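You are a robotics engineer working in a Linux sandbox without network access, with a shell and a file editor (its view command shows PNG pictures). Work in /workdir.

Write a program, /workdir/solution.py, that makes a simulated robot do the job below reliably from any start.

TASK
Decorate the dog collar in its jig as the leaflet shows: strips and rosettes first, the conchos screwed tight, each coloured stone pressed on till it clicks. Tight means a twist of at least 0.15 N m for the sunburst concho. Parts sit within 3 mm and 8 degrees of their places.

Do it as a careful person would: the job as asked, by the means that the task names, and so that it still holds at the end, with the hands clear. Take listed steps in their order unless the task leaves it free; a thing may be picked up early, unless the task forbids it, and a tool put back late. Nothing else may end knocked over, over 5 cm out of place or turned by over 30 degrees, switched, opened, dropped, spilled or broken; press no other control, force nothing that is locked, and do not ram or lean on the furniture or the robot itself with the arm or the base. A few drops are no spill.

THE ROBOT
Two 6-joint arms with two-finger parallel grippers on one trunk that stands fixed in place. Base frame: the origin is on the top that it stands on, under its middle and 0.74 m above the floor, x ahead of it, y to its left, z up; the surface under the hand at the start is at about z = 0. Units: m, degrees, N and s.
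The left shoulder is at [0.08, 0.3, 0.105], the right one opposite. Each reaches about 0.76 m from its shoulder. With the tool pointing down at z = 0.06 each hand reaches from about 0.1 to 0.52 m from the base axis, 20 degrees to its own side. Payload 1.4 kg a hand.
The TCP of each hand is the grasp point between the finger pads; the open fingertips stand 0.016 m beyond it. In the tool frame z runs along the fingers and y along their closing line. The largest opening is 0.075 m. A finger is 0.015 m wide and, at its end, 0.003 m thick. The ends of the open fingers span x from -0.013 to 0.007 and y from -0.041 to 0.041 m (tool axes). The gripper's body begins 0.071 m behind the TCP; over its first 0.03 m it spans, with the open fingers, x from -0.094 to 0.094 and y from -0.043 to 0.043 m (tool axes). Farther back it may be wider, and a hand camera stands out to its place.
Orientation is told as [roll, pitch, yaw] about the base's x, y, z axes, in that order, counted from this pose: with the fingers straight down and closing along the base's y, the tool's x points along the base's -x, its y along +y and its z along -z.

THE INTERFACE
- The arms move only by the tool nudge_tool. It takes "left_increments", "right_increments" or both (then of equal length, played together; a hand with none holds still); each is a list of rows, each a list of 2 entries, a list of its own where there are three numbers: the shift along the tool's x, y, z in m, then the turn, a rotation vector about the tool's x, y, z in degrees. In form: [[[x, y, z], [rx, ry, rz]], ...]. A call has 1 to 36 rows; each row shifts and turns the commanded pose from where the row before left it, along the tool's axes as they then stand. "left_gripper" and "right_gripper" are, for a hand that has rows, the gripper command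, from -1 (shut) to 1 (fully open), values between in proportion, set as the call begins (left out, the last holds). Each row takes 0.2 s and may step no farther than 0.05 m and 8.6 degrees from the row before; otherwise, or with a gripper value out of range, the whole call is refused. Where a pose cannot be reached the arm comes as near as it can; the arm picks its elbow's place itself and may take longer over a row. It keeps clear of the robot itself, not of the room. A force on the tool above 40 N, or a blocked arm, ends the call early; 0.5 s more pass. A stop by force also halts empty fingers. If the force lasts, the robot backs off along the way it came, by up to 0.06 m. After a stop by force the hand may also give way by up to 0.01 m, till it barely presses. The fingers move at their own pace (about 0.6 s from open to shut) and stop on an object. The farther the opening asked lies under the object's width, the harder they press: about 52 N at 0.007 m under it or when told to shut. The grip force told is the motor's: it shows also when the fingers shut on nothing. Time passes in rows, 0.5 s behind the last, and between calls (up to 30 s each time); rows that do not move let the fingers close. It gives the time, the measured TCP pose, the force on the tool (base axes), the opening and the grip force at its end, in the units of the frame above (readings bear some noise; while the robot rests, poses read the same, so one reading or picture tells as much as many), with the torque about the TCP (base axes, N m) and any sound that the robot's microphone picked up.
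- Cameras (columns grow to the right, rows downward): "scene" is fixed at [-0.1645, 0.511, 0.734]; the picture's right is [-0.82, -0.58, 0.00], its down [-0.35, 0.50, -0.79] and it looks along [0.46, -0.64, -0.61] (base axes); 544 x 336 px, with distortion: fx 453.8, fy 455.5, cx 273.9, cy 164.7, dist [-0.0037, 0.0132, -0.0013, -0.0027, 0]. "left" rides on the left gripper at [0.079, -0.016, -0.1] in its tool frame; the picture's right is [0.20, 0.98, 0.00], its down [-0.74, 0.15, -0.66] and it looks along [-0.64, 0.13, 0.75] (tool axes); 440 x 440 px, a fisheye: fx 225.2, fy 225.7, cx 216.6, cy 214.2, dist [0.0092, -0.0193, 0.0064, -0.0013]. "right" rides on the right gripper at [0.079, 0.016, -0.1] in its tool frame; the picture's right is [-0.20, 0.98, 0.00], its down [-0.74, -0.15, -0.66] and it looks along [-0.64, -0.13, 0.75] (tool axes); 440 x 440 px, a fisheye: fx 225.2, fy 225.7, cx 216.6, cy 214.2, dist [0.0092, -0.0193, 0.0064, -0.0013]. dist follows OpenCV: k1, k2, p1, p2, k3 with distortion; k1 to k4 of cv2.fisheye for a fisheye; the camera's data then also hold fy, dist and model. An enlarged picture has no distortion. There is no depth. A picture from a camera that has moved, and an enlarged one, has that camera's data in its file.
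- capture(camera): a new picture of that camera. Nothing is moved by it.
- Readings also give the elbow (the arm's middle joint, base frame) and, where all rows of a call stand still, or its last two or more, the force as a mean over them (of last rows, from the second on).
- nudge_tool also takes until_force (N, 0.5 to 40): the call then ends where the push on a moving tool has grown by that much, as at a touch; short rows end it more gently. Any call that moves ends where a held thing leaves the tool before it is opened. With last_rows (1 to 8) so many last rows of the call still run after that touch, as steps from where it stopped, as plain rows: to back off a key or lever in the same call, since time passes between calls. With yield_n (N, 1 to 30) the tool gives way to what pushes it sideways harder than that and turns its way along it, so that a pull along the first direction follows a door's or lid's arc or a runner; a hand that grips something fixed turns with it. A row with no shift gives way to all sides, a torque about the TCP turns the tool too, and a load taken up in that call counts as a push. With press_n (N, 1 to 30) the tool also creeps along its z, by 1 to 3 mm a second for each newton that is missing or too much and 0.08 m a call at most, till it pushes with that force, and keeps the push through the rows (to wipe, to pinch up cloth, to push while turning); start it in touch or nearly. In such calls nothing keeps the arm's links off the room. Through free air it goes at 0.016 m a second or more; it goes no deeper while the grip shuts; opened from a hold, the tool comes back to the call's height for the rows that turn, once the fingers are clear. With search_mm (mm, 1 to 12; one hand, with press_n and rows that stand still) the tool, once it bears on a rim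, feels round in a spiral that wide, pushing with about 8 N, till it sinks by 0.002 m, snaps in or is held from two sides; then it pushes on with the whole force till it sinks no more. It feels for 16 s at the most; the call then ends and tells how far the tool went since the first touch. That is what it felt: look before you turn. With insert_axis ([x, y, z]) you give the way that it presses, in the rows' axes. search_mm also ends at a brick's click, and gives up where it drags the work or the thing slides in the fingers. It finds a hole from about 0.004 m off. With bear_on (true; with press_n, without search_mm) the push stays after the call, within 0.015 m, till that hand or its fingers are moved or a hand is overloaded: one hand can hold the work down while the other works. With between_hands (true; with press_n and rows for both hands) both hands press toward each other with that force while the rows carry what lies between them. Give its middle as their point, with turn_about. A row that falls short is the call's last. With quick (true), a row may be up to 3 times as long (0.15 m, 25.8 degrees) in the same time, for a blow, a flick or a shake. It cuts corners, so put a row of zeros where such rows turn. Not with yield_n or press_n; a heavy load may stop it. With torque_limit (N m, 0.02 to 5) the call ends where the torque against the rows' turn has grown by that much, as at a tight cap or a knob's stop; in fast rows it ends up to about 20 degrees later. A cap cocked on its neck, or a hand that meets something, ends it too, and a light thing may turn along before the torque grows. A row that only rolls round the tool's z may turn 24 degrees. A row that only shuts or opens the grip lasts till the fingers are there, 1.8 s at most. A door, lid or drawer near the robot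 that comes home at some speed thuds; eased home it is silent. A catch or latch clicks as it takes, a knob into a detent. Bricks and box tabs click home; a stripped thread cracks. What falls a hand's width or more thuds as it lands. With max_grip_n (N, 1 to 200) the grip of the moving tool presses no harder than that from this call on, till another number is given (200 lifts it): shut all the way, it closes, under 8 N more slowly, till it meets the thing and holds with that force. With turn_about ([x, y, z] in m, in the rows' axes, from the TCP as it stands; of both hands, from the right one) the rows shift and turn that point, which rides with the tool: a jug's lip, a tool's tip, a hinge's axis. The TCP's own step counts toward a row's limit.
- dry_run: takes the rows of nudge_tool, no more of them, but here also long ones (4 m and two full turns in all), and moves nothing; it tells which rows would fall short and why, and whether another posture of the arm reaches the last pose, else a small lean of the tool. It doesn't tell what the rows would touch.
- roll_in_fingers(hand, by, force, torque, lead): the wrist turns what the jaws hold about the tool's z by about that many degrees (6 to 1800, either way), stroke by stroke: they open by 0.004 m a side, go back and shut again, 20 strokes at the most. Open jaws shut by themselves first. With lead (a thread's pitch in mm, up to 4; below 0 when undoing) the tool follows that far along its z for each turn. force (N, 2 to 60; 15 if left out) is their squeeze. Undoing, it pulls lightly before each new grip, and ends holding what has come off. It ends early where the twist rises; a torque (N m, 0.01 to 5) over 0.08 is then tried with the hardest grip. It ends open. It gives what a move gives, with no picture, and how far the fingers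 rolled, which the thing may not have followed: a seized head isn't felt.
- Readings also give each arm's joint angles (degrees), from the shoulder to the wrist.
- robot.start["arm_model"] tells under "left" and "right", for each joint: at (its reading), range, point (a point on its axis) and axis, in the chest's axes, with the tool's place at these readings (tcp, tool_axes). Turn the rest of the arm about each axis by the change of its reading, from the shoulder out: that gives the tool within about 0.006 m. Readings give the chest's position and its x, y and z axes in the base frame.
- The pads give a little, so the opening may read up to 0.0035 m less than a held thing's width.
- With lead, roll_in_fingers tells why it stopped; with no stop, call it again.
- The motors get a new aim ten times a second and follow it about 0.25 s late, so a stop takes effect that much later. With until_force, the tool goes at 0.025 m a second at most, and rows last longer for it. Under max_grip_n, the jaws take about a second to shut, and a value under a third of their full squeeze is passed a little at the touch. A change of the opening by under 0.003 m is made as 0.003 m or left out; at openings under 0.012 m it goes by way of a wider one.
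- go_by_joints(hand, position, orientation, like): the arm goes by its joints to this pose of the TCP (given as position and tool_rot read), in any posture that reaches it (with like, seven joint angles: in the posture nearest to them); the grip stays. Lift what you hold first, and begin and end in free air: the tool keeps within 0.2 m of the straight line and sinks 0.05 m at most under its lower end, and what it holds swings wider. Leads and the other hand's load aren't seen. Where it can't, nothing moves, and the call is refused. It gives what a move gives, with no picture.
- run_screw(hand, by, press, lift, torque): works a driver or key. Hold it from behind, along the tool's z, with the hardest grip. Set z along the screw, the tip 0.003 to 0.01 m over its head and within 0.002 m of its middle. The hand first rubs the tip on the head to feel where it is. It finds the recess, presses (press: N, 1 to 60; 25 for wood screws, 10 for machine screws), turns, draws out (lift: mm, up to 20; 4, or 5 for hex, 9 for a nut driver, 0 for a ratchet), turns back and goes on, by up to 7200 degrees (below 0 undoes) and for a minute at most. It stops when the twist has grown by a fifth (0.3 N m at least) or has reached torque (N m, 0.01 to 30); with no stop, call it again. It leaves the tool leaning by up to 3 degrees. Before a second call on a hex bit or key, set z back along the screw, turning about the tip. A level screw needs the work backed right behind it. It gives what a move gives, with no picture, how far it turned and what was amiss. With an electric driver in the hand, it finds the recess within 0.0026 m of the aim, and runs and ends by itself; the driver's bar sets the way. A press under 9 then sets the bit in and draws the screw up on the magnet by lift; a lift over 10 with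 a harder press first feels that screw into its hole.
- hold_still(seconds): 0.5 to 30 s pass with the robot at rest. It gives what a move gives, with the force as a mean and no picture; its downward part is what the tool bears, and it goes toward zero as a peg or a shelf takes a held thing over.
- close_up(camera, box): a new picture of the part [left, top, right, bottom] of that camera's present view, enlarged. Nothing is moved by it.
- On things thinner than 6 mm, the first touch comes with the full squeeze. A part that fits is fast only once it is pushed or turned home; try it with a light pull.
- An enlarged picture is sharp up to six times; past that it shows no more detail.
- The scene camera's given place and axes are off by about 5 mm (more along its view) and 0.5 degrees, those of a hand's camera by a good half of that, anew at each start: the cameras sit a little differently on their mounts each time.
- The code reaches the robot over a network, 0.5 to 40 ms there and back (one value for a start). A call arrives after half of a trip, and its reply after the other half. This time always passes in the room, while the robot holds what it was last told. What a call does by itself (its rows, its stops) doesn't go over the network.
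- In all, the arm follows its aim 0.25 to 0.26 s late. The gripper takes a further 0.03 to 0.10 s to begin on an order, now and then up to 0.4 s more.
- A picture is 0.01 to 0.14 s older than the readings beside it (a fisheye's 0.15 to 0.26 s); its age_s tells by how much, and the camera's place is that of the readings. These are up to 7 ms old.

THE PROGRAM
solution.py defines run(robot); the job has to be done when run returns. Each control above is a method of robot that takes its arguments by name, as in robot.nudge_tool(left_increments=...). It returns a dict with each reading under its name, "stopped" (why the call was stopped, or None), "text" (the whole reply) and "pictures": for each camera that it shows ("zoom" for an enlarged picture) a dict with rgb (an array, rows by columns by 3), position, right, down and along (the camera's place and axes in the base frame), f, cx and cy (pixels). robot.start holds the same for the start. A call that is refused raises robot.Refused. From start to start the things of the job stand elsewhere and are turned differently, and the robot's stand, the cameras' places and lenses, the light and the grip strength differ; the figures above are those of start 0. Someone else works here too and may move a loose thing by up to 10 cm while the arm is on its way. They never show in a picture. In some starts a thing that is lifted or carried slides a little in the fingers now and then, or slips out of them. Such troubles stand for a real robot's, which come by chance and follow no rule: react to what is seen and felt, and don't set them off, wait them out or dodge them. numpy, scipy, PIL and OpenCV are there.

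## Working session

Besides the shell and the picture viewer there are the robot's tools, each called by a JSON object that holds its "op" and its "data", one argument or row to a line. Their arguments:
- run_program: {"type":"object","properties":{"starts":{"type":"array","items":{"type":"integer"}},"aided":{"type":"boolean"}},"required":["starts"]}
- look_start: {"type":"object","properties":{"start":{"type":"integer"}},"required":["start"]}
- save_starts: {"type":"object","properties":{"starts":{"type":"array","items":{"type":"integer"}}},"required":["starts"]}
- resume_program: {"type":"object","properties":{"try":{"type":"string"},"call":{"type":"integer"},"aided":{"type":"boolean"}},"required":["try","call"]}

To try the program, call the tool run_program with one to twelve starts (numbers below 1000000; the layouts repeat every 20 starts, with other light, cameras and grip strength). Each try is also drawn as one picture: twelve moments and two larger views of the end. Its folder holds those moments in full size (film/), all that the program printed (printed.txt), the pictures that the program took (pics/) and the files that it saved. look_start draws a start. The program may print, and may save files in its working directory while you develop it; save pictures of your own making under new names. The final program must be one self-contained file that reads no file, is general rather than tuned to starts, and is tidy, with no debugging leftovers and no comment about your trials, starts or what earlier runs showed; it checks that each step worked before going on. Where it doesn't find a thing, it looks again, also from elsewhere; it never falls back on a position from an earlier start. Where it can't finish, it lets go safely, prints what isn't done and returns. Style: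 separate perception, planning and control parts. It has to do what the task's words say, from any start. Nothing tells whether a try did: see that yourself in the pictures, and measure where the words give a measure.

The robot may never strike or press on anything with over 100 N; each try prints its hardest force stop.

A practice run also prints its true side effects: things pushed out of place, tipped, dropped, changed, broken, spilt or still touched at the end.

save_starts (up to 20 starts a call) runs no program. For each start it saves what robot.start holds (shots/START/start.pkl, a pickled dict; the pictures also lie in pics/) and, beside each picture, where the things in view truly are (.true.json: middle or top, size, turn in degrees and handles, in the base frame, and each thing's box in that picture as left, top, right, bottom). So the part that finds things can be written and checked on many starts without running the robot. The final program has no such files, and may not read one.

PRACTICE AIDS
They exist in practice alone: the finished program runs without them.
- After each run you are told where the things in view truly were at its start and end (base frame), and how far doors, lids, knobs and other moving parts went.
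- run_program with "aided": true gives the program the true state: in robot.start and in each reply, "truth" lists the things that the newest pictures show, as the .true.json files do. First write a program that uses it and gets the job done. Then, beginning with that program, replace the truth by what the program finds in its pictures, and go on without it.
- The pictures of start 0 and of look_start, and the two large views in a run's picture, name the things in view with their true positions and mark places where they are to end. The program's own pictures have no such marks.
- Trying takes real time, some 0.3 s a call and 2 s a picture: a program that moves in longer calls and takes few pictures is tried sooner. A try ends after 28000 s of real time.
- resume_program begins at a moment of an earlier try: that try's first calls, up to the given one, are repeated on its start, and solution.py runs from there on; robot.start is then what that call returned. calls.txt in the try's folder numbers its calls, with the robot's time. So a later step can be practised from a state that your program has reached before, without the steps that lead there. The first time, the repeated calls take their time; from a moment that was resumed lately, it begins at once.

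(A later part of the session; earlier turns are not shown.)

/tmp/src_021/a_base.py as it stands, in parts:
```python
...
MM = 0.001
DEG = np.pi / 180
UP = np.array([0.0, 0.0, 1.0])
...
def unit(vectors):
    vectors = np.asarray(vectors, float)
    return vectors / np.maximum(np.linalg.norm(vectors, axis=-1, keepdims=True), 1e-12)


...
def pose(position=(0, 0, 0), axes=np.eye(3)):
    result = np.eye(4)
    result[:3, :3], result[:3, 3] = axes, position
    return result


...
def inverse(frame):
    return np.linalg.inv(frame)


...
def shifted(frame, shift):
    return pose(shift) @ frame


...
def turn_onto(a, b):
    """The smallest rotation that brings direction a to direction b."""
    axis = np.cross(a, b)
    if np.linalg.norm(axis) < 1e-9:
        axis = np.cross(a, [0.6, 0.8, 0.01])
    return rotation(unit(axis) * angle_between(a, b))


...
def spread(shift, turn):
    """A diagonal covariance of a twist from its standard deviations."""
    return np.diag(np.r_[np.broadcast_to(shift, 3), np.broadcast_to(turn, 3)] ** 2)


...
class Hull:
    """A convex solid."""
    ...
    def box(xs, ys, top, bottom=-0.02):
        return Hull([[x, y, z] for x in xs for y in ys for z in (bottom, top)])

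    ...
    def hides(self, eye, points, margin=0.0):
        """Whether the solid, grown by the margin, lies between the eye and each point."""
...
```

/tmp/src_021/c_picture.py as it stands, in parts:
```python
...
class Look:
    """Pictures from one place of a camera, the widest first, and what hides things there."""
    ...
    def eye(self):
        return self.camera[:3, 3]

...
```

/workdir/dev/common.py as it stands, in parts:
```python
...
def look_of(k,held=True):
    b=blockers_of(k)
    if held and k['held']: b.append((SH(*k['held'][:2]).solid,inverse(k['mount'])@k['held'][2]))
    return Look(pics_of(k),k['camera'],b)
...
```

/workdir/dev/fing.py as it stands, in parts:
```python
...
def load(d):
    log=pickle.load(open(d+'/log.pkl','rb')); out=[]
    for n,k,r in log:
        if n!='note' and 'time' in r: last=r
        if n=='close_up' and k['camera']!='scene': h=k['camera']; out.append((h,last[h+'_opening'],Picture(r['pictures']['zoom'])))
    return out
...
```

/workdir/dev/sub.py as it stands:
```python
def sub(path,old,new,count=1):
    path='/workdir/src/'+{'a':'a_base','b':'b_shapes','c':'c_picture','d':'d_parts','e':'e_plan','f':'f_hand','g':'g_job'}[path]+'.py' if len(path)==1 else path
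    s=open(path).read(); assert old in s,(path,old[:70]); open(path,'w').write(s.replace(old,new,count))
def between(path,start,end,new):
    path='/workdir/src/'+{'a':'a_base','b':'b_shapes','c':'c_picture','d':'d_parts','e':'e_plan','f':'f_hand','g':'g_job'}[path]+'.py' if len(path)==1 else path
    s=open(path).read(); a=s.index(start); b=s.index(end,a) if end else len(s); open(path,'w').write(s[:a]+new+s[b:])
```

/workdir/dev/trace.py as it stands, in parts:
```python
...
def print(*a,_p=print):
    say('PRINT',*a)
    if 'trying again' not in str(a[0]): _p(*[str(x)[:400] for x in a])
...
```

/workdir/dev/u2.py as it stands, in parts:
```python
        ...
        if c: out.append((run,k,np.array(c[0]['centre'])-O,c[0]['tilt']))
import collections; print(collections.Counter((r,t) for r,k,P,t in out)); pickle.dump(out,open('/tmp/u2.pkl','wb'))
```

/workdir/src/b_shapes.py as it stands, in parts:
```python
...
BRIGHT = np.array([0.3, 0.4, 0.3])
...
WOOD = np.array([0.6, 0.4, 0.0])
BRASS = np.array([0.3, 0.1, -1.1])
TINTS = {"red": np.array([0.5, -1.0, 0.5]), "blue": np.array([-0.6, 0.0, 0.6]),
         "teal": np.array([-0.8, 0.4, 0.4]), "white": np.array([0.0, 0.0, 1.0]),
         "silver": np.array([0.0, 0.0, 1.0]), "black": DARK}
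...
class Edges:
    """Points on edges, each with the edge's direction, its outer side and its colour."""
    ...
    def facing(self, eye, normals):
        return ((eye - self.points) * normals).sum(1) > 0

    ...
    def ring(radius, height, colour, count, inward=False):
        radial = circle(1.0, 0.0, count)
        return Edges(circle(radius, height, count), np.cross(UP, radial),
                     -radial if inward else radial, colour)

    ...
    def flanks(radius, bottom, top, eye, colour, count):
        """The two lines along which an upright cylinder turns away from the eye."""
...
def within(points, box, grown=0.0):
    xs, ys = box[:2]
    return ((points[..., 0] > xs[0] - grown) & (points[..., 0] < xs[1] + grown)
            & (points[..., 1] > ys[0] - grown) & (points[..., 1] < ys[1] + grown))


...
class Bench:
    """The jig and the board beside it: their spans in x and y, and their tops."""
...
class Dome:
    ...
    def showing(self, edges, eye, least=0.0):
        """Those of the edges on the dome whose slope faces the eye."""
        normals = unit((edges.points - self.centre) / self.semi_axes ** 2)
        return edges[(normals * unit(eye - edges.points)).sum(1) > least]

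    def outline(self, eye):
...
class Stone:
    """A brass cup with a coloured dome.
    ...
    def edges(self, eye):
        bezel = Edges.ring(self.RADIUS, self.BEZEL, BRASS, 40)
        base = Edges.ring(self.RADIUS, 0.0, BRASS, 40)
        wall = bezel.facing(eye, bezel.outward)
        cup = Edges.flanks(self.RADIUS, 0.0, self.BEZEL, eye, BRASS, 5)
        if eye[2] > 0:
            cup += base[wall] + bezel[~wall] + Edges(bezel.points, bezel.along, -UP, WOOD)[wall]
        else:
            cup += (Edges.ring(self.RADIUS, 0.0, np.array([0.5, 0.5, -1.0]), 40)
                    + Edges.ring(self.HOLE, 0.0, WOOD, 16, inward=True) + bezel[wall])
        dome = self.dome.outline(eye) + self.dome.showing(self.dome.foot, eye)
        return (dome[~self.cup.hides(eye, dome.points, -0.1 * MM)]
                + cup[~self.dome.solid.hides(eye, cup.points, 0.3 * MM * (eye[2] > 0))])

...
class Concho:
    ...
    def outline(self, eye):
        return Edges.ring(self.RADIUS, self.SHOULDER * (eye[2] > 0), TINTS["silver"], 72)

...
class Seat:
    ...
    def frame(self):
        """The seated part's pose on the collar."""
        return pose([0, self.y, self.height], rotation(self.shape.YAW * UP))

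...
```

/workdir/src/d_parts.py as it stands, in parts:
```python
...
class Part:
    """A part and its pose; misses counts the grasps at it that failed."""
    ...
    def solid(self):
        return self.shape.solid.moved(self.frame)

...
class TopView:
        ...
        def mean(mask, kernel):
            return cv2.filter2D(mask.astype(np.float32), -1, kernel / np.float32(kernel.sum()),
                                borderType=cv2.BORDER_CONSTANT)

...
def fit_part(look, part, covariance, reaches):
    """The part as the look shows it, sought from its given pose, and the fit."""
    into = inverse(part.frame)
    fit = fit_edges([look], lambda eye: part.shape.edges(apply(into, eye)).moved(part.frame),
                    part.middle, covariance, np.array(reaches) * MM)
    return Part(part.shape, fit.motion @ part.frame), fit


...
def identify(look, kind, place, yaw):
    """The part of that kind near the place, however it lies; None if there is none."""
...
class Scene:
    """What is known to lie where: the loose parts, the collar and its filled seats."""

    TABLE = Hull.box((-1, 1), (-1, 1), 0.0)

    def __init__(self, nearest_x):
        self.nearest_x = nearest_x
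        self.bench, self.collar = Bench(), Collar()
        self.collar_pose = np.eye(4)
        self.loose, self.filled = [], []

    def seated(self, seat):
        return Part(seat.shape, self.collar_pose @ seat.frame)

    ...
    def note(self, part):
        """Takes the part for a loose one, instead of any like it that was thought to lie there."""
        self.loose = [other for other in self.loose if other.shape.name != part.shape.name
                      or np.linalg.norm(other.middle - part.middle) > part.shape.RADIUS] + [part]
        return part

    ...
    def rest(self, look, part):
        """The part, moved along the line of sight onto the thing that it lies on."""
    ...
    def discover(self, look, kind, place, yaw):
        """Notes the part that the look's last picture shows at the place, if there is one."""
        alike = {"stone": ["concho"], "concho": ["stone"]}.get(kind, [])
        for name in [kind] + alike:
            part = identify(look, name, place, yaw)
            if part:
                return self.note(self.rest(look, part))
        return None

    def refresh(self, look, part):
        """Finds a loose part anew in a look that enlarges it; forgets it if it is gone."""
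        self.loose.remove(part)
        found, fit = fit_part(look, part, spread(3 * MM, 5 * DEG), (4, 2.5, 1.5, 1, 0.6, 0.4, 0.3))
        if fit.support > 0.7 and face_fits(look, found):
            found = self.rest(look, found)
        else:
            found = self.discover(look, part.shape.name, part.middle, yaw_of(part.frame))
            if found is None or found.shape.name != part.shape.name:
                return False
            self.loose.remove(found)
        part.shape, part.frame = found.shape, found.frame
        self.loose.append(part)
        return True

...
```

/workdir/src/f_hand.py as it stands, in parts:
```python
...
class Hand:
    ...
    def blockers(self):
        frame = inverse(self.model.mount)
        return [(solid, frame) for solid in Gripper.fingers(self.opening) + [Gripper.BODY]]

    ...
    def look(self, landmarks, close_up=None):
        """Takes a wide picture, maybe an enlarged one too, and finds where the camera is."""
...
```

```bash
cd /workdir/dev; cat e7.py; cat > u3.py <<'E'
from common import *
D=pickle.load(open('/tmp/u2.pkl','rb'))[int(sys.argv[1])::12]
def variant(col,hole):
    def edges(self, eye):
        if eye[2]>0: return old(self,eye)
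        bezel = Edges.ring(self.RADIUS, self.BEZEL, BRASS if col is None else col, 40); wall = bezel.facing(eye, bezel.outward)
        cup = Edges.flanks(self.RADIUS, 0.0, self.BEZEL, eye, BRASS if col is None else col, 5)+Edges.ring(self.RADIUS, 0.0, np.array([0.5, 0.5, -1.0]), 40)+Edges.ring(self.HOLE, 0.0, hole, 16, inward=True)
        if col is not None: cup+=bezel[wall]
        dome = self.dome.outline(eye) + self.dome.showing(self.dome.foot, eye)
        return dome[~self.cup.hides(eye, dome.points, -0.1 * MM)]+cup[~self.dome.solid.hides(eye, cup.points, 0)]
    return edges
old=Stone.edges
V={'none':variant(None,WOOD),'yellow':variant(np.array([0.5,0.5,-1.0]),WOOD),'y2':variant(np.array([0.8,0.4,-1.0]),np.array([0,1.0,0])),'wood':variant(WOOD,np.array([0,1.0,0]))}
for run,k,P,t in D:
    l=look_of(k); ray=(P-l.eye)/(P-l.eye)[2]; s=''
    for v,f in V.items():
        Stone.edges=f; p=identify(l,'stone',P+ray*0.006,0.0); s+=' | %s %.2f %s'%(v,identify.fit.score,p and p.frame[:3,2].round(1))
    print(k['n'],s,flush=True)
E
python3 u3.py 0 > /tmp/a.txt & python3 u3.py 5 > /tmp/b.txt; wait; cat /tmp/a.txt /tmp/b.txt | sed 's/  */ /g'
```

```text
U=np.array([MM]*3+[DEG]*3)
def main(r):
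    import pickle
    old=pickle.load(open('/workdir/runs/014_start2/log.pkl','rb'))[0][2]
    class Fake:
        start=old
        def __getattr__(s,n): return getattr(r,n)
    h=Hand(Fake(),'right',np.eye(4))
    h.read(r.nudge_tool(right_increments=[[[0,0,0],[0,0,0]]])); h.aim=h.joints; base=h.aim.copy(); T0=h.tool
    J=h.model.jacobian(base); qv=h.quiver(base)
    def at(f): return base+J.T@np.r_[0,0,-f,0,0,0]/h.STIFFNESS
    def st(tag): print(tag,(difference(h.tool,T0)/U).round(1),h.reply['right_force'],h.reply.get('heard'))
    last=0
    for f in (10,14,18,23,30,38):
        h.play([at(last+(f-last)*u) for u in (.33,.66,1,1,1,1,1,1,1,1)]); st('static %d'%f); last=f
        if h.reply.get('heard'): break
        h.play(h.shake_in(at(f),1.7,14)); st('quiver %d'%f)
        if h.reply.get('heard'): break
    h.play([at(f*u) for u in (.66,.33,0,0)]); st('off')
25 | none 0.55 [-0.1 -0.3 -1. ] | yellow 0.62 [-0.1 -0.3 -1. ] | y2 0.64 [-0.1 -0.3 -1. ] | wood 0.67 [-0.1 -0.3 -1. ]
813 | none 0.39 None | yellow 0.36 None | y2 0.38 None | wood 0.38 None
859 | none 0.26 None | yellow 0.24 None | y2 0.22 None | wood 0.13 None
906 | none 0.44 [-0.1 -0.2 -1. ] | yellow 0.39 None | y2 0.40 None | wood 0.41 None
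962 | none 0.51 [-0.1 -0.2 -1. ] | yellow 0.58 [-0.1 -0.3 -1. ] | y2 0.61 [-0.1 -0.2 -1. ] | wood 0.58 [-0.1 -0.2 -1. ]
1018 | none 0.36 None | yellow 0.31 None | y2 0.31 None | wood 0.28 None
1058 | none 0.51 [-0. -0.3 -0.9] | yellow 0.61 [-0.1 -0.3 -1. ] | y2 0.63 [-0.1 -0.3 -1. ] | wood 0.62 [-0.1 -0.3 -1. ]
1102 | none 0.42 [-0.1 -0.2 -1. ] | yellow 0.39 None | y2 0.40 None | wood 0.36 None
1147 | none 0.28 None | yellow 0.27 None | y2 0.27 None | wood 0.23 None
1198 | none 0.58 [-0.2 -0.3 -0.9] | yellow 0.62 [-0.1 -0.2 -1. ] | y2 0.66 [-0.1 -0.2 -1. ] | wood 0.63 [-0.1 -0.2 -1. ]
1240 | none 0.31 None | yellow 0.24 None | y2 0.24 None | wood 0.24 None
1285 | none 0.56 [-0.1 -0.3 -1. ] | yellow 0.53 [-0.1 -0.2 -1. ] | y2 0.54 [-0.1 -0.2 -1. ] | wood 0.52 [-0.1 -0.3 -1. ]
1341 | none 0.28 None | yellow 0.24 None | y2 0.24 None | wood 0.23 None
785 | none 0.31 None | yellow 0.28 None | y2 0.23 None | wood 0.21 None
835 | none 0.27 None | yellow 0.23 None | y2 0.24 None | wood 0.24 None
879 | none 0.39 None | yellow 0.34 None | y2 0.35 None | wood 0.33 None
932 | none 0.36 None | yellow 0.36 None | y2 0.37 None | wood 0.35 None
978 | none 0.50 [-0.1 -0.2 -1. ] | yellow 0.62 [-0.1 -0.2 -1. ] | y2 0.62 [-0.1 -0.2 -1. ] | wood 0.58 [-0.1 -0.2 -1. ]
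1035 | none 0.43 [-0. -0.2 -1. ] | yellow 0.43 [-0.1 -0.2 -1. ] | y2 0.46 [-0. -0.2 -1. ] | wood 0.45 [-0.1 -0.2 -1. ]
1076 | none 0.36 None | yellow 0.35 None | y2 0.35 None | wood 0.32 None
1124 | none 0.43 [-0.2 -0.3 -0.9] | yellow 0.47 [-0.1 -0.2 -1. ] | y2 0.48 [-0.1 -0.3 -1. ] | wood 0.45 [-0.1 -0.2 -1. ]
1168 | none 0.27 None | yellow 0.24 None | y2 0.23 None | wood 0.21 None
1213 | none 0.28 None | yellow 0.23 None | y2 0.23 None | wood 0.15 None
1257 | none 0.39 None | yellow 0.36 None | y2 0.36 None | wood 0.36 None
1322 | none 0.37 None | yellow 0.32 None | y2 0.32 None | wood 0.32 None
1371 | none 0.34 None | yellow 0.28 None | y2 0.28 None | wood 0.28 None
```

```bash
cd /workdir/dev; python3 - <<'E'
from sub import *
between('b','        cup = Edges.flanks(self.RADIUS, 0.0, self.BEZEL, eye, BRASS, 5)','        dome = self.dome.outline(eye) + self.dome.showing(self.dome.foot','''        cup = Edges.flanks(self.RADIUS, 0.0, self.BEZEL, eye, tint, 5)
        if eye[2] > 0:
            cup += base[wall] + bezel[~wall] + Edges(bezel.points, bezel.along, -UP, WOOD)[wall]
        else:
            cup += base + bezel[wall] + Edges.ring(self.HOLE, 0.0, BRIGHT, 16, inward=True)
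''')
sub('b','''        bezel = Edges.ring(self.RADIUS, self.BEZEL, BRASS, 40)
        base = Edges.ring(self.RADIUS, 0.0, BRASS, 40)
''','''        tint = BRASS if eye[2] > 0 else GOLD
        bezel, base = (Edges.ring(self.RADIUS, z, tint, 40) for z in (self.BEZEL, 0.0))
''')
sub('b','''BRASS = np.array([0.3, 0.1, -1.1])
''','''BRASS = np.array([0.3, 0.1, -1.1])
GOLD = np.array([0.7, 0.45, -1.0])
''')
between('d','''        alike = {"stone": ["concho"]''','''    def refresh(''','''        tries = [(look, name) for name in (kind, *self.ALIKE.get(kind, ()))]
        if kind == "stone" and within(place, Bench.JIG, 0.025) and not within(place, Bench.JIG, -5 * MM):
            jig = Hull.box(*Bench.JIG), inverse(look.camera)
            tries.insert(1, (Look(look.pictures, look.camera, look.blockers + [jig]), kind))
        for view, name in tries:
            part = identify(view, name, place, yaw)
            if part:
                return self.note(self.rest(view, part))
        return None

''')
sub('d','''    TABLE = Hull.box((-1, 1), (-1, 1), 0.0)
''','''    TABLE = Hull.box((-1, 1), (-1, 1), 0.0)
    ALIKE = {"stone": ["concho"], "concho": ["stone"]}
''')
E
cat > u3.py <<'E'
from common import *
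D=pickle.load(open('/tmp/u2.pkl','rb'))[int(sys.argv[1])::12]
for run,k,P,t in D:
    l=look_of(k); ray=(P-l.eye)/(P-l.eye)[2]; p=Scene(0).discover(l,'stone',P+ray*0.006,0.0)
    print(k['n'],'view %.0f'%(np.arctan(ray[0])/DEG),'%.2f'%identify.fit.score,p and (p.shape.name,((p.middle-P)/MM).round(1),p.frame[:3,2].round(1)),flush=True)
E
python3 u3.py 0 > /tmp/a.txt & python3 u3.py 5 > /tmp/b.txt; wait; cat /tmp/a.txt /tmp/b.txt | sed 's/  */ /g; s/array//g'
```

```text
25 view -2 0.66 ('stone', ([0.4, 0.7, 0.2]), ([-0.1, -0.2, -1. ]))
813 view -26 0.47 ('stone', ([0.3, 1.8, 0.2]), ([-0.1, -0.2, -1. ]))
859 view -49 0.42 ('stone', ([1.8, 1.3, 0.3]), ([-0.1, -0.3, -1. ]))
906 view -22 0.27 None
962 view -12 0.63 ('stone', ([0.3, 1.8, 0.2]), ([-0.1, -0.2, -1. ]))
1018 view -46 0.46 ('stone', ([0.5, 1.5, 0.1]), ([-0.1, -0.2, -1. ]))
1058 view -6 0.59 ('stone', ([0.1, 1.8, 0.2]), ([-0.1, -0.2, -1. ]))
1102 view -39 0.51 ('stone', ([0.9, 2. , 0.1]), ([-0. , -0.2, -1. ]))
1147 view -49 0.45 ('stone', ([0.6, 1.6, 0.1]), ([-0.1, -0.2, -1. ]))
1198 view 2 0.62 ('stone', ([0.3, 1.3, 0.2]), ([-0.1, -0.2, -1. ]))
1240 view -49 0.43 ('stone', ([0.7, 1.2, 0.1]), ([-0.1, -0.2, -1. ]))
1285 view -20 0.51 ('stone', ([0.1, 0.7, 0.2]), ([-0.1, -0.3, -1. ]))
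1341 view -49 0.44 ('stone', ([1.5, 0.8, 0.2]), ([-0.1, -0.3, -1. ]))
785 view -57 0.46 ('stone', ([3.2, 0.9, 0.2]), ([-0.1, -0.3, -1. ]))
835 view -49 0.49 ('stone', ([0.7, 1.4, 0.3]), ([-0.1, -0.3, -1. ]))
879 view -42 0.49 ('stone', ([1. , 1.7, 0.1]), ([-0.1, -0.2, -1. ]))
932 view -26 0.44 ('stone', ([0.3, 1.7, 0.2]), ([-0.1, -0.2, -1. ]))
978 view 46 0.60 ('stone', ([-0.2, 1.1, 0.2]), ([-0.1, -0.2, -1. ]))
1035 view -30 0.44 ('stone', ([0.2, 0.8, 0.2]), ([-0.1, -0.2, -1. ]))
1076 view -41 0.45 ('stone', ([1.2, 1.7, 0.1]), ([-0.1, -0.2, -1. ]))
1124 view -17 0.46 ('stone', ([0.1, 2.2, 0.1]), ([-0.1, -0.2, -1. ]))
1168 view -55 0.45 ('stone', ([0.9, 1.1, 0.3]), ([-0.1, -0.3, -1. ]))
1213 view -49 0.45 ('stone', ([2.2, 0.9, 0.2]), ([-0.1, -0.3, -1. ]))
1257 view -39 0.49 ('stone', ([0.5, 1.5, 0.1]), ([-0.1, -0.2, -1. ]))
1322 view -43 0.45 ('stone', ([0.4, 2. , 0.2]), ([-0.1, -0.2, -1. ]))
1371 view -45 0.47 ('stone', ([-1.3, 2.4, 0.1]), ([-0.1, -0.2, -1. ]))
```

```bash
cd /workdir/dev; cat > u4.py <<'E'
from common import *
D=pickle.load(open('/tmp/u2.pkl','rb'))[::3]; old=Stone.edges
def variant(R,z,hole,hc):
    def edges(self, eye):
        if eye[2]>0: return old(self,eye)
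        bezel = Edges.ring(self.RADIUS, self.BEZEL, GOLD, 40); wall = bezel.facing(eye, bezel.outward)
        base=Edges.ring(R[0]*MM,z[0]*MM,GOLD,40)[wall]+Edges.ring(R[1]*MM,z[1]*MM,GOLD,40)[~wall]
        cup = Edges.flanks(self.RADIUS, 0.0, self.BEZEL, eye, GOLD, 5)+base+Edges.ring(hole*MM, 0.0, hc, 16, inward=True)+bezel[wall]
        dome = self.dome.outline(eye) + self.dome.showing(self.dome.foot, eye)
        return dome[~self.cup.hides(eye, dome.points, -0.1 * MM)]+cup[~self.dome.solid.hides(eye, cup.points, 0)]
    return edges
F=pose(axes=turn_onto(UP,unit([-0.08,-0.25,-0.96])))
for R,z,h,hc in [((8,8),(0,0),2.4,BRIGHT),((7.45,7.45),(0,0),2.4,BRIGHT),((7.45,7.8),(0,0.2),2.4,BRIGHT),((7.45,8),(0,0.5),2.4,BRIGHT),((7.7,7.7),(0.1,0.1),2.4,BRIGHT),((8,8),(0.5,0.5),2.4,BRIGHT),((7.45,7.7),(0,0.1),2.55,BRIGHT),((7.45,7.7),(0,0.1),2.45,np.array([-0.5,1.2,0]))]:
    Stone.edges=variant(R,z,h,hc); S=[]
    for run,k,P,t in D:
        l=look_of(k); l.blockers.append((Hull.box(*Bench.JIG), inverse(l.camera)))
        p,fit=fit_part(l,Part(Stone('white'),shifted(F,P+[0,1.5*MM,0])@pose(-6*MM*UP)),spread(4*MM,8*DEG),(5,3.5,2.5,1.5,1,0.6,0.4)); S.append(fit.score)
    print(R,z,h,np.mean(S).round(3),np.percentile(S,[5,25,50,90]))
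E
python3 u4.py
```

```text
(8, 8) (0, 0) 2.4 0.491 [0.4  0.45 0.47 0.6 ]
(7.45, 7.45) (0, 0) 2.4 0.547 [0.35 0.43 0.56 0.7 ]
(7.45, 7.8) (0, 0.2) 2.4 0.522 [0.38 0.44 0.51 0.66]
(7.45, 8) (0, 0.5) 2.4 0.51 [0.36 0.43 0.51 0.64]
(7.7, 7.7) (0.1, 0.1) 2.4 0.517 [0.43 0.47 0.52 0.6 ]
(8, 8) (0.5, 0.5) 2.4 0.603 [0.42 0.57 0.62 0.69]
(7.45, 7.7) (0, 0.1) 2.55 0.553 [0.38 0.48 0.55 0.69]
(7.45, 7.7) (0, 0.1) 2.45 0.55 [0.38 0.46 0.56 0.69]
```

```bash
cd /workdir/dev; python3 - <<'E'
from sub import *
sub('b','''        tint = BRASS if eye[2] > 0 else GOLD
        bezel, base = (Edges.ring(self.RADIUS, z, tint, 40) for z in (self.BEZEL, 0.0))
''','''        tint, chamfer = (BRASS, 0.0) if eye[2] > 0 else (GOLD, 0.5 * MM)
        bezel, base = (Edges.ring(self.RADIUS, z, tint, 40) for z in (self.BEZEL, chamfer))
''')
E
cd ../runs; for d in 023_*; do echo "== $d: $(grep -E 'TROUBLE|STOPPED|REST|HEARD (thud|cl|cr)' $d/verbose.txt | grep -v "sit yet" | cut -c1-48 | sed 's/TROUBLE //; s/REST.*/REST/; s/the //g' | head -24| tr '\n' ';')"; done; grep -l "left the tool" */verbose.txt | wc -l; ls */verbose.txt | wc -l
```

```text
== 023_start49: 93 fingers missed strip;110 fingers missed strip;127 fingers missed strip;144 fingers missed strip;310 concho isn't seen on its post;
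== 023_start53: 122 REST;
== 023_start55: 163 REST;
== 023_start62: 96 REST;150 REST;173 REST;
== 023_start63: 177 REST;
== 023_start65: 146 REST;275 rosette didn't find its pin;278 REST;650 fingers didn't get down beside t;672 fingers didn't get down beside t;
== 023_start66: 152 fingers didn't get down beside t;177 fingers missed rosette;197 REST;306 concho isn't seen on its post;860 no stone stayed in sight;916 stone doesn't lie as it seemed t;1011 no stone stayed in sight;1096 no stone stayed in sight;1168 stone is no longer under ha;1251 no stone stayed in sight;1362 no stone stayed in sight;
== 023_start68: 
== 023_start72: 87 no strip stayed in sight;127 no strip stayed in sight;168 no strip stayed in sight;
== 023_start74: 735 left hand fell short of its goal;737 REST;760 REST;784 REST;807 REST;829 REST;851 REST;876 REST;
== 023_start79: 562 STOPPED stopped in row 2 (left hand): he;562 left hand was stopped: stopped i;621 fingers missed concho on its;1071 fingers missed concho on it;1073 STOPPED stopped in row 6 (left hand): h;1073 left hand was stopped: stopped ;1629 right hand fell short of its go;1636 right hand fell short of its go;
== 023_start80: 
2
35
```

```bash
cd /workdir/runs; grep -E "STOPPED" 023_start79/verbose.txt | cut -c1-330; grep -E "DONE" 023_start79/verbose.txt | cut -c1-50 | tr '\n' ';'; echo; awk '$1>=505 && $1<=660' 023_start79/verbose.txt | grep -v -E "look|collar|PRINT|settle|discover.*None" | cut -c1-135 | head -60
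```

```text
562 STOPPED stopped in row 2 (left hand): the held thing left the tool; the commanded pose is now the measured one time: 1112.1
1073 STOPPED stopped in row 6 (left hand): the held thing left the tool; the commanded pose is now the measured one time: 2028.1
78 DONE the black strip +128 mm from the middle t=;115 DONE the black strip -128 mm from the middle t;142 DONE the teal rosette +54 mm from the middle t;169 DONE the red rosette +0 mm from the middle t=3;197 DONE the teal rosette -54 mm from the middle t;312 DONE the silver concho +54 mm from the middle ;1334 DONE the silver concho +0 mm from the middle ;1479 DONE the silver concho -54 mm from the middle;1524 DONE the blue stone +160 mm from the middle t;1558 DONE the red stone +128 mm from the middle t=;1590 DONE the white stone +96 mm from the middle t;1623 DONE the white stone -96 mm from the middle t;1688 DONE the red stone -128 mm from the middle t=;1729 DONE the blue stone -160 mm from the middle t;
506   shut 25 0.0255 24.6
508   stroke h=19.4 [-1, 3] 0.0255
512   on concho [  0.2  -0.0   2.3   0.3  -0.0 -14.3] 0.68
515   shut 25 0.0263 22.3
517   stroke h=19.4 [-3, 3] 0.0263
521   on concho [ 0.2 -0.1  2.3  0.4  0.3  0.9] 0.67
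524   shut 25 0.0255 24.2
526   stroke h=19.4 [-5, 5] 0.0255
530   on concho [  0.2  -0.0   2.3   0.3   0.2 -14.3] 0.67
533   shut 25 0.0263 21.0
535   stroke h=19.4 [-2, 4] 0.0263
539   on concho [ 0.1 -0.1  2.3  0.2  0.1  0.3] 0.71
542   shut 25 0.0255 24.7
544   stroke h=19.4 [-5, 4] 0.0255
548   on concho [ 0.2 -0.1  2.2  0.3  0.2 15.8] 0.70
551   shut 25 0.0263 21.7
553   stroke h=19.3 [-3, 1] 0.0263
557   on concho [ 0.1 -0.1  2.1  0.3  0.1  1.1] 0.67
560   shut 25 0.0252 24.6
562 STOPPED stopped in row 2 (left hand): the held thing left the tool; the commanded pose is now the measured one time: 1112.1
562 TROUBLE the left hand was stopped: stopped in row 2 (left hand): the held thing left the tool; the commanded pose is now the measur
566   on concho [ 0.1 -0.1  2.2  0.4 -0.1 15.2] 0.80
566 TROUBLE the silver concho +0 mm from the middle doesn't sit yet
569   JUMP l [-0.8  1.4 -9.5]
571   refresh True silver concho [ 0.4  1.0 14.3] t0
572 GRASP concho 0.0 ('left', 'silver concho [ 0.4  1.0 14.3] t0', '[ 0.4  0.9 34.3] [45  0  0]', 0.037, 3.8) 1.7s
573   travel l 1 [ 0.4  0.9 59.3] [45  0  0] err [-0.7 -2.4  1.4]
576   refresh True silver concho [ 0.3  0.3 17.5] t0
576 GRASP concho 0.0 ('left', 'silver concho [ 0.3  0.3 17.5] t0', '[ 0.2  0.2 36.5] [45  0  0]', 0.037, 3.0) 0.9s
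580   refresh True silver concho [ 0.3 -0.9 17.5] t0
582   glide [-0.3  1.1 -2.0  0.5  0.3  0.1] F [ 0.0  1.7 -0.3] q [1, 39, -17, 39, 1, 14] [-4, -2, -6, 2, -2, -2]
583   glide [ 0.4 -0.2 -0.4 -0.0  0.1  0.3] F [-0.2  0.4  0.2] q [-2, 8, 4, -4, -6, 24] [-4, -2, -6, 2, -2, -2]
584   glide [-0.0  1.6 -3.3  0.3  0.1  0.1] F [ 1.0 -2.8 -0.4] q [-3, 7, 71, -35, 6, 0] [-4, -2, -6, 2, -2, -2]
586   shut 25 0.0263 24.6
586   stroke h=18.4 [-5, 6] 0.0263
590   on concho [ 0.2 -0.1  2.1  0.2  0.0 15.2] 0.70
593   shut 25 0.0263 24.6
595   stroke h=19.2 [0, 5] 0.0263
599   on concho [ 0.2 -0.1  2.0  0.3  0.0  0.1] 0.70
602   shut 25 0.0255 24.3
604   stroke h=19.1 [-1, 6] 0.0255
608   on concho [ 0.2 -0.1  2.0  0.3  0.0 15.4] 0.68
611   shut 25 0.0263 22.0
613   stroke h=19.1 [1, 5] 0.0263
617   on concho [ 0.2 -0.1  2.1  0.2  0.1 -0.3] 0.68
619   JUMP l [ 1.0  3.2 -7.3]
621   shut 25 0.0348 24.5
621 TROUBLE the fingers missed the concho on its post
625   on concho [ 0.2 -0.1  2.0  0.4 -0.2 -0.4] 0.77
625 TROUBLE the silver concho +0 mm from the middle doesn't sit yet
629   JUMP l [ -0.1   1.9 -10.2]
630 GRASP concho 0.0 ('left', 'silver concho [-0.8 -0.8 19.0] t1', '[-0.9 -1.0 38.0] [45 -1  0]', 0.037, 3.1) 1.0s
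631   travel l 1 [-0.9 -1.0 63.0] [45 -1  0] err [ 1.1 -0.1  7.5]
634   refresh True silver concho [-0.3  1.0 17.3] t0
634 GRASP concho 0.0 ('left', 'silver concho [-0.3  1.0 17.3] t0', '[-0.4  0.9 36.3] [45  0  0]', 0.037, 3.0) 1.1s
636   JUMP l [ 0.3 -1.5  3.4]
639   refresh True silver concho [-0.2  0.6 17.3] t0
641   glide [-1.0 -1.0  0.3 -0.1  0.1  0.1] F [ 0.0 -0.1  0.3] q [9, 29, 28, -22, -1, 0] [1, -19, -50, 32, -15, 17]
643   shut 25 0.0255 25.2
645   stroke h=18.4 [-29, 4] 0.0255
```

```bash
cd /workdir/runs; awk '$1>=312 && $1<=1334' 023_start79/verbose.txt | grep -E " on concho|TROUBLE|GRASP" | awk '/on concho/{gsub(/[][]/," "); printf "%s:%s ", $1,$6; next}{printf "\n%s %s %s %s | ",$1,$2,$5,$6}' | cut -c1-700; echo; awk '$1>=312 && $1<=372' 023_start79/verbose.txt | grep -v -E "look|collar|discover.*None" | cut -c1-165
```

```text
312:-0.1 
312 GRASP ('right', 'silver | 
317 GRASP ('left', 'silver | 
322 GRASP ('left', 'silver | 334: 348:2.8 357:2.8 367:2.9 376:2.8 385:2.8 394:2.8 403:2.7 412:2.7 421:2.6 430:2.6 439:2.6 449:2.5 458:2.5 467:2.5 476:2.5 485:2.4 494:2.3 503:2.3 512:2.3 521:2.3 530:2.3 539:2.3 548:2.2 557:2.1 
562 TROUBLE hand was | 566:2.2 
566 TROUBLE concho +0 | 
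572 GRASP ('left', 'silver | 
576 GRASP ('left', 'silver | 590:2.1 599:2.0 608:2.0 617:2.1 
621 TROUBLE missed the | 625:2.0 
625 TROUBLE concho +0 | 
630 GRASP ('left', 'silver | 
634 GRASP ('left', 'silver | 649:1.9 659:1.9 668:1.9 677:1.9 686:1.9 695:1.8 704:1.8 713:1.8 722:1.7 731:1.8 740:1.7 749:1.6 758:1.6 767:1.6 776:1.6 785:1.5 794:1.5 803:1.4 812:1.4 821:1.4 830:1.3 839:1.3 848:1.3 857:1.2 866:1.1 875:1.1 884:1.1 893:1.2 902:1.1 911:1.1 918:1.1 
918 TROUBLE concho +0 | 
923 GRASP ('left', 'silver | 
927 GRASP ('left', 'silver | 941:1.0 950:1.0 959:0.9 968:1.0 977:0.9 986:0.8 995:0.8 1004:0.8 1013:0.8 1022:0.7 1031:0.7 1040:0.7 1049:0.6 1058:0.6 1067:0.6 
1071 TROUBLE missed the | 
1073 TROUBLE hand was | 
1079 GRASP ('left', 'silver | 
1083 GRASP ('left', 'silver | 1098:0.5 1107:0.5 1116:0.5 1125:0.4 1134:0.4 1143:0.4 1152:0.3 1161:0.3 1170:0.3 1179:0.3 1188:0.2 1197:0.2 1206:0.1 1215:0.1 1224:0.1 1233:0.0 1242:-0.6 1251:0.0 1260:-0.0 1269:-0.2 1278:-0.1 1287:-0.1 1296:-0.9 1306:-1.1 1320:-0.3 1334:0.0 
1334 GRASP ('right', 'silver | 

312   on concho [ 0.1 -0.1 -0.1  0.2 -0.1 -0.7] 0.80
312 DONE the silver concho +54 mm from the middle t=655 real=911
312 GRASP concho 0.0 ('right', 'silver concho [ 218.4 -179.9    0.5] t0', '[ 218.4 -180.0   19.5] [75  0  0]', 0.037, 2.3) 0.5s
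313   travel r 3 [ 218.4 -180.0   44.5] [75  0  0] err [1.8 1.9 6.6]
316   refresh True silver concho [ 216.2 -180.4   -0.1] t0
317 GRASP concho 0.0 ('left', 'silver concho [ 56.2 309.6  -0.0] t0', '[ 56.2 309.6  19.0] [30  0  0]', 0.037, 1.2) 0.5s
318   travel r 3 [   4.0 -149.0  140.0] [0 0 0] err [5.1 2.4 0.6]
319   travel l 3 [ 56.2 309.6  44.0] [30  0  0] err [-0.8  2.0  6.3]
322   refresh True silver concho [ 55.7 308.5   0.0] t0
322 GRASP concho 0.0 ('left', 'silver concho [ 55.7 308.5   0.0] t0', '[ 55.6 308.4  19.0] [30  0  0]', 0.037, 0.7) 0.4s
324   settle [-1.2  0.5 -0.5  0.0  0.1  0.2] F [-1.3  0.7 -0.7] q [-5, -5, 30, -5, -4, 12] [2, -3, -11, 1, 1, -1]
326   refresh True silver concho [ 56.1 309.1   0.0] t0
328   glide [ 1.0 -0.2  0.4 -0.2  0.1  0.2] F [-0.5 -0.5 -1.0] q [-18, 23, -19, 15, -20, 0] [2, -3, -11, 1, 1, -1]
330   shut 25 0.0255 25.1
332   travel l 3 [ 0.2 -3.0 55.7] [45  0  0] err [0.4 1.0 7.9]
334   held firm 0.66 [ 0.1 -0.1  0.1 -0.1  0.2 -0.5] [ 0.7 -0.1 18.1]
334   PART at [ 2.6 -1.2 42.1] tilt 0.7
334   on rosette [ 0.5  0.2 -0.7 -4.0  1.2  0.3] 0.64
334   on concho None 0.04
336   settle [-0.4  0.4 -3.6  0.3 -0.1 -0.3] F [ 0.4 -1.6 -1.3] q [7, 32, 54, -29, 41, -15] [-1, -21, -29, 6, -27, 5]
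338   held firm 0.78 [ 0.1 -0.1 -0.1  0.2  0.4 -0.1] [ 0.8 -0.1 18.1]
338   PART at [ 0.1 -0.1 20.1] tilt 0.4
340   glide [ 0.6  0.1  1.2 -0.0 -0.0  0.2] F [ 0.3  0.8 -2.3] q [-4, 18, 6, 16, 30, 11] [-1, -21, -29, 6, -27, 5]
342   held firm 0.77 [ 0.0  0.0 -0.1 -0.1 -0.5  0.0] [ 0.8 -0.1 18.0]
342   PART at [ 0.1 -0.1 20.1] tilt 0.5
344   stroke h=19.1 [5] 0.0255
348   on concho [  0.2  -0.0   2.8   0.3   0.1 -14.4] 0.70
349   settle [-1.2  0.5 -1.8  0.1  0.4  0.0] F [-1.1  2.0 -0.7] q [0, 17, 78, -30, -5, -2] [-1, -19, -49, 16, -14, 4]
351   shut 25 0.0263 22.0
353   stroke h=19.9 [-4, 3] 0.0263
357   on concho [ 0.2 -0.0  2.8  0.3  0.0  0.8] 0.68
359   JUMP l [-0.1 -1.2  3.4]
359   settle [-0.1 -1.2  3.4 -0.4 -0.0 -0.1] F [ 0.5 -3.1  0.4] q [0, -21, -35, 16, -20, -6] [-4, -13, -21, 5, -8, 7]
361   shut 25 0.0255 24.8
363   stroke h=19.9 [-2, 3] 0.0255
367   on concho [ 0.2 -0.1  2.9  0.4  0.0 15.8] 0.70
368   settle [ 0.9 -0.5  1.2 -0.3 -0.1  0.0] F [ 0.3 -1.6  0.8] q [-4, -10, 36, -34, 4, -13] [-1, -4, -27, 17, -7, 9]
370   shut 25 0.0263 22.5
372   stroke h=20.0 [-2, 4] 0.0263
```

```bash
cd /workdir/runs; awk '$1>=1623 && $1<=1660' 023_start79/verbose.txt | grep -v -E "look|collar|PRINT|discover.*None" | cut -c1-150; echo; awk '$1>=78 && $1<=165' 023_start49/verbose.txt | grep -v -E "look|collar|PRINT|discover.*None|travel" | cut -c1-150 | head -48
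```

```text
1623   on stone [ 0.1  0.2  0.3  1.1 -0.5  0.0] 0.78
1623 DONE the white stone -96 mm from the middle t=3252 real=4445
1623 GRASP stone -0.128 ('right', 'red stone [169.6 260.7  -0.0] t0', '[168.6 259.7  18.1] [-45   0   6]', 0.026, 7.4) 1.4s
1624   travel r 3 [168.6 259.7  43.1] [-45   0   6] err [10.6  6.4  4.9]
1627   discover stone [169.6 260.7] red stone [169.6 271.2   0.0] t0 0.77
1627   refresh True red stone [169.6 271.2   0.0] t0
1628 GRASP stone -0.128 ('right', 'red stone [169.6 271.2   0.0] t0', '[168.3 270.5  18.1] [-60   0   6]', 0.026, 6.3) 0.6s
1629 TROUBLE the right hand fell short of its goal
1633   JUMP r [5.1 4.9 3.6]
1635 GRASP stone -0.128 ('right', 'red stone [169.6 271.2   0.0] t0', '[170.3 269.9  18.1] [-60   6   0]', 0.026, 5.9) 0.5s
1636 TROUBLE the right hand fell short of its goal
1640   JUMP r [  1.4   1.8 -20.0]
1642 GRASP stone -0.128 ('right', 'red stone [169.6 271.2   0.0] t0', '[169.0 269.0  19.1] [-60   6   6]', 0.026, 7.4) 1.1s
1643   travel r 3 [169.0 269.0  44.1] [-60   6   6] err [-2.0 -2.3 -4.7]
1646   refresh False red stone [169.6 271.2   0.0] t0
1647   discover stone [-16.5 127.1] blue stone [ -3.5 147.9  14.3] t0 0.43
1647 GRASP stone -0.128 None 0.2s
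1648   travel r 3 [105.0 100.0 150.0] [ 0 -3  0] err [-0.6  4.0 -5.3]
1650   refresh False blue stone [ -3.5 147.9  14.3] t0
1651   discover stone [162.3 252.4] red stone [167.8 258.1  -0.0] t0 0.68
1651 GRASP stone -0.128 ('right', 'red stone [167.8 258.1  -0.0] t0', '[166.8 257.1  18.1] [-45   0   6]', 0.026, 6.4) 0.7s
1652   travel r 3 [166.8 257.1  43.1] [-45   0   6] err [ 1.1 -0.1  3.7]
1655   refresh True red stone [167.2 263.0   0.0] t0
1656 GRASP stone -0.128 ('right', 'red stone [167.2 263.0   0.0] t0', '[166.1 262.0  18.1] [-45   0   6]', 0.026, 6.0) 0.5s
1658   JUMP r [1.4 0.4 7.3]
1660   JUMP r [-0.1 -0.6 -5.0]
1660   settle [-0.1 -0.6 -5.0 -0.3  0.3  0.2] F [2.6 1.4 1.1] q [-5, 47, 21, -23, -6, -21] [-3, -31, 16, -5, 8, 6]

81   on strip [-0.3  0.7 -0.7  0.2  1.1  0.4] 0.93
81 DONE the black strip +128 mm from the middle t=116 real=181
81 GRASP strip -0.128 ('right', 'black strip [144.4 142.5  15.7] t9', '[144.8 134.8  32.9] [93  0  0]', 0.0357, 3.9) 0.1s
85   refresh True black strip [144.3 141.7  15.7] t9
85 GRASP strip -0.128 ('right', 'black strip [144.3 141.7  15.7] t9', '[144.7 134.0  32.9] [93  0  0]', 0.0357, 3.6) 0.1s
87   settle [-0.6 -0.1  0.6 -0.1  0.1  0.2] F [-0.8  0.1 -0.2] q [4, 12, 1, 18, -3, -12] [-2, -13, -7, -3, -1, 4]
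89   refresh True black strip [144.2 141.7  15.8] t9
91   glide [ 0.3  0.2 -0.2  0.1 -0.2 -0.1] F [3.2 3.2 1.0] q [2, -6, 41, -37, 5, 11] [-2, -13, -7, -3, -1, 4]
93   shut 15 0.0283 15.1
93 TROUBLE the fingers missed the strip
97   JUMP r [ 0.3  0.4 -2.2]
98 GRASP strip -0.128 ('right', 'black strip [144.2 141.7  15.8] t9', '[144.6 134.0  32.9] [93  0  0]', 0.0357, 7.6) 0.1s
102   refresh True black strip [144.2 141.7  15.8] t9
102 GRASP strip -0.128 ('right', 'black strip [144.2 141.7  15.8] t9', '[144.6 134.0  32.9] [93  0  0]', 0.0357, 7.6) 0.1s
104   settle [ 0.8 -0.2  1.5  0.0 -0.2 -0.1] F [1.3 0.2 0.5] q [-3, 6, -30, 27, 6, -4] [0, -8, 11, -14, 0, 5]
106   refresh True black strip [144.2 141.7  15.8] t9
108   glide [-0.2  0.9 -0.3  0.1 -0.3  0.2] F [2.2 1.5 0.6] q [15, -9, 25, -29, 12, -7] [0, -8, 11, -14, 0, 5]
110   shut 15 0.0283 15.8
110 TROUBLE the fingers missed the strip
114   JUMP r [-0.0 -0.1 -1.7]
115 GRASP strip -0.128 ('right', 'black strip [144.2 141.7  15.8] t9', '[144.6 134.1  32.9] [93  0  0]', 0.0357, 11.6) 0.1s
119   refresh True black strip [144.2 141.6  15.8] t9
119 GRASP strip -0.128 ('right', 'black strip [144.2 141.6  15.8] t9', '[144.6 134.0  33.0] [93  0  0]', 0.0357, 11.6) 0.3s
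121   settle [ 1.0  1.0  1.8  0.2 -0.3 -0.0] F [-0.2 -0.1  0.2] q [0, 7, -21, 2, 7, -8] [1, -9, -2, 2, -3, 9]
123   refresh True black strip [144.2 141.7  15.8] t9
125   glide [ 0.4  0.1  0.4  0.2 -0.0 -0.1] F [-0.1 -0.7  0.9] q [-8, 3, 0, -8, -8, -2] [1, -9, -2, 2, -3, 9]
127   shut 15 0.0283 16.6
127 TROUBLE the fingers missed the strip
131   JUMP r [ 0.2  0.2 -2.6]
132 GRASP strip -0.128 ('right', 'black strip [144.2 141.7  15.8] t9', '[144.6 134.0  33.0] [93  0  0]', 0.0357, 15.6) 0.2s
136   refresh True black strip [144.2 141.6  15.8] t9
136 GRASP strip -0.128 ('right', 'black strip [144.2 141.6  15.8] t9', '[144.6 134.0  33.0] [93  0  0]', 0.0357, 15.6) 0.2s
138   settle [-0.3  0.6  0.8  0.1 -0.2  0.1] F [1.3 0.8 0.9] q [12, -7, 43, -33, 6, -2] [-5, -8, -29, 21, -2, 5]
140   refresh True black strip [144.2 141.7  15.8] t9
142   glide [-0.2 -0.4  0.7 -0.0  0.2  0.0] F [2.2 2.2 0.4] q [-2, 10, 8, 13, -13, -17] [-5, -8, -29, 21, -2, 5]
144   shut 15 0.0283 15.9
144 TROUBLE the fingers missed the strip
148   JUMP r [ 0.5 -0.1 -2.6]
149 GRASP strip -0.128 ('right', 'black strip [144.2 141.7  15.8] t9', '[142.5 121.8  31.3] [ 93  20 -14]', 0.0357, 17.1) 0.1s
153   refresh True black strip [144.3 142.7  15.3] t8
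153 GRASP strip -0.128 ('right', 'black strip [144.3 142.7  15.3] t8', '[143.8 150.8  30.0] [93  0  0]', 0.0357, 19.5) 0.2s
157   refresh True black strip [144.2 141.5  15.8] t9
157 GRASP strip -0.128 ('right', 'black strip [144.2 141.5  15.8] t9', '[142.5 121.7  31.1] [ 93  20 -14]', 0.0357, 17.1) 0.2s
161   refresh True black strip [144.3 142.7  15.4] t8
161 GRASP strip -0.128 ('right', 'black strip [144.3 142.7  15.4] t8', '[142.5 122.8  30.7] [ 93  20 -14]', 0.0357, 16.8) 0.4s
163   settle [-1.5 -1.6 -1.9 -0.3  0.4 -0.0] F [-0.7 -1.4 -0.3] q [1, 9, 56, 2, -7, -3] [-2, -11, -21, -4, 0, 2]
165   refresh True black strip [144.4 142.7  15.2] t8
```

```bash
cd /workdir/runs; awk '$1>=48 && $1<=200' 023_start72/verbose.txt | grep -E "GRASP|refresh|TROU|discover strip" | cut -c1-150 | head -34; echo;  awk '$1>=187 && $1<=280' 023_start65/verbose.txt | grep -E "GRASP|PART|glide|held|TROU|shut" | cut -c1-110 | head -24
```

```text
53 GRASP strip 0.128 ('left', 'black strip [141.4 142.2  15.7] t9', '[141.8 152.5  30.1] [-92  -9   0]', 0.0357, 1.7) 0.3s
57   discover strip [141.4 142.4] black strip [140.8 139.1  15.5] t9 0.87
57   refresh True black strip [140.8 139.1  15.5] t9
57 GRASP strip 0.128 ('left', 'black strip [140.8 139.1  15.5] t9', '[140.2 126.0  33.8] [-92  -9   0]', 0.0357, 1.2) 0.2s
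61   refresh True black strip [140.8 139.8  15.6] t10
61 GRASP strip 0.128 ('left', 'black strip [140.8 139.8  15.6] t10', '[141.2 150.3  29.6] [-92 -10   0]', 0.0357, 1.1) 0.1s
65   refresh True black strip [140.8 139.1  15.4] t9
65 GRASP strip 0.128 ('left', 'black strip [140.8 139.1  15.4] t9', '[140.2 125.9  33.7] [-92  -9   0]', 0.0357, 1.2) 0.1s
69   refresh True black strip [140.8 139.8  15.6] t10
69 GRASP strip 0.128 ('left', 'black strip [140.8 139.8  15.6] t10', '[141.2 150.3  29.7] [-92 -10   0]', 0.0357, 1.1) 0.1s
73   refresh True black strip [140.8 139.2  15.5] t9
74 GRASP strip 0.128 ('left', 'black strip [140.8 139.2  15.5] t9', '[140.2 126.0  33.8] [-92  -9   0]', 0.0357, 1.2) 0.1s
78   refresh True black strip [140.8 139.8  15.5] t10
78 GRASP strip 0.128 ('left', 'black strip [140.8 139.8  15.5] t10', '[141.2 150.3  29.5] [-92 -10   0]', 0.0357, 1.1) 0.1s
82   refresh True black strip [140.8 139.1  15.4] t9
83 GRASP strip 0.128 ('left', 'black strip [140.8 139.1  15.4] t9', '[140.2 125.9  33.6] [-92  -9   0]', 0.0357, 1.2) 0.2s
87   refresh True black strip [140.8 139.9  15.5] t10
87 TROUBLE no strip stayed in sight
92 GRASP strip 0.128 ('left', 'black strip [140.8 139.9  15.5] t10', '[141.2 150.5  29.7] [-92 -10   0]', 0.0357, 1.0) 0.1s
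96   refresh True black strip [140.8 139.2  15.5] t10
97 GRASP strip 0.128 ('left', 'black strip [140.8 139.2  15.5] t10', '[140.2 126.0  33.7] [-92  -9   0]', 0.0357, 1.2) 0.1s
101   refresh True black strip [140.8 139.7  15.5] t10
101 GRASP strip 0.128 ('left', 'black strip [140.8 139.7  15.5] t10', '[141.2 150.2  29.6] [-92 -10   0]', 0.0357, 1.2) 0.1s
105   refresh True black strip [140.8 139.2  15.5] t9
106 GRASP strip 0.128 ('left', 'black strip [140.8 139.2  15.5] t9', '[140.2 126.1  33.7] [-92  -9   0]', 0.0357, 1.2) 0.1s
110   refresh True black strip [140.8 139.6  15.6] t10
110 GRASP strip 0.128 ('left', 'black strip [140.8 139.6  15.6] t10', '[141.2 150.1  29.6] [-92 -10   0]', 0.0357, 1.2) 0.1s
114   refresh True black strip [140.8 139.1  15.5] t9
115 GRASP strip 0.128 ('left', 'black strip [140.8 139.1  15.5] t9', '[140.2 125.9  33.7] [-92  -9   0]', 0.0357, 1.2) 0.1s
119   refresh True black strip [140.8 139.6  15.5] t10
119 GRASP strip 0.128 ('left', 'black strip [140.8 139.6  15.5] t10', '[141.2 150.1  29.7] [-92 -10   0]', 0.0357, 1.2) 0.1s
123   refresh True black strip [140.8 139.2  15.4] t9
123 GRASP strip 0.128 ('left', 'black strip [140.8 139.2  15.4] t9', '[140.2 126.0  33.7] [-92  -9   0]', 0.0357, 1.2) 0.1s
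127   refresh True black strip [140.8 139.7  15.5] t10

187 GRASP rosette -0.054 ('right', 'teal rosette [ 85.2 195.2  16.0] t0', '[ 85.2 195.2  31.5] [-30   0   0]',
191 GRASP rosette -0.054 ('right', 'teal rosette [ 85.9 194.1  16.0] t0', '[ 85.8 194.1  31.5] [-30   0   0]',
196   glide [ 0.1  0.0  0.0 -0.0 -0.0  0.1] F [-0.2 -0.6  0.5] q [2, 13, 1, 1, 5, 10] [-1, -7, -11, 6, -1, -16
198   shut 15 0.0352 14.1
202   held firm 1.0 [ 0.5 -0.0  0.6  0.0  0.4 -0.1] [ 0.7 -0.0 14.9]
202   PART at [-0.2  1.0 39.5] tilt 0.0
205   held firm 1.0 [-0.0 -0.0  0.1  0.3 -0.0  0.1] [ 0.6 -0.1 15.0]
205   PART at [ 0.9 -0.7 25.2] tilt 0.5
207   glide [ 1.6  1.2  6.7  0.5 -0.4  0.2] F [-0.2 -0.5  7.1] q [3, -54, -114, 128, -33, -10] [-10, -7, -9, 8
209   held firm 1.0 [-0.0 -0.0 -0.1  0.3 -0.3 -0.0] [ 0.6 -0.1 14.9]
209   PART at [ 1.6  1.3 21.7] tilt 0.8
211   glide [-0.6  0.3  0.2  0.2  0.1  0.3] F [ 0.6  0.1 -0.1] q [8, 5, 8, 4, -7, -15] [-10, -7, -9, 8, -13, -
214   held firm 1.0 [-0.0  0.0 -0.0  0.1  0.0 -0.0] [ 0.6 -0.1 14.8]
214   PART at [-0.1  0.4 25.5] tilt 0.4
216   glide [ 2.4  1.4  6.9  0.6 -0.7  0.2] F [-1.0  0.1  7.1] q [-1, -66, -119, 119, -50, -25] [-8, -6, -6, 4
218   held firm 1.0 [-0.0  0.0 -0.3  0.4  0.1 -0.0] [ 0.6 -0.1 14.6]
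218   PART at [ 2.7  1.7 21.7] tilt 0.9
220   glide [-1.0 -0.7 -0.3 -0.1  0.3  0.1] F [0.9 1.1 0.2] q [-5, 12, 12, 12, 6, -20] [-8, -6, -6, 4, -1, -4]
223   held firm 1.0 [-0.0 -0.0  0.0  0.4  0.1 -0.1] [ 0.5 -0.1 14.6]
223   PART at [-0.5 -0.5 25.2] tilt 0.2
225   glide [ 2.1  0.7  6.6  0.5 -0.5  0.0] F [0.4 1.2 7.1] q [-15, -52, -116, 127, -39, -23] [-9, -11, -7, 2,
227   held firm 1.0 [-0.0  0.0 -0.4  0.8 -1.4 -0.2] [ 0.4 -0.2 14.2]
227   PART at [ 1.0  1.6 21.6] tilt 1.7
229   glide [ 0.6  0.1  0.2  0.1 -0.3 -0.0] F [-1.5  0.1  0.7] q [4, -7, 11, -17, -4, -4] [-9, -11, -7, 2, 0, 
```

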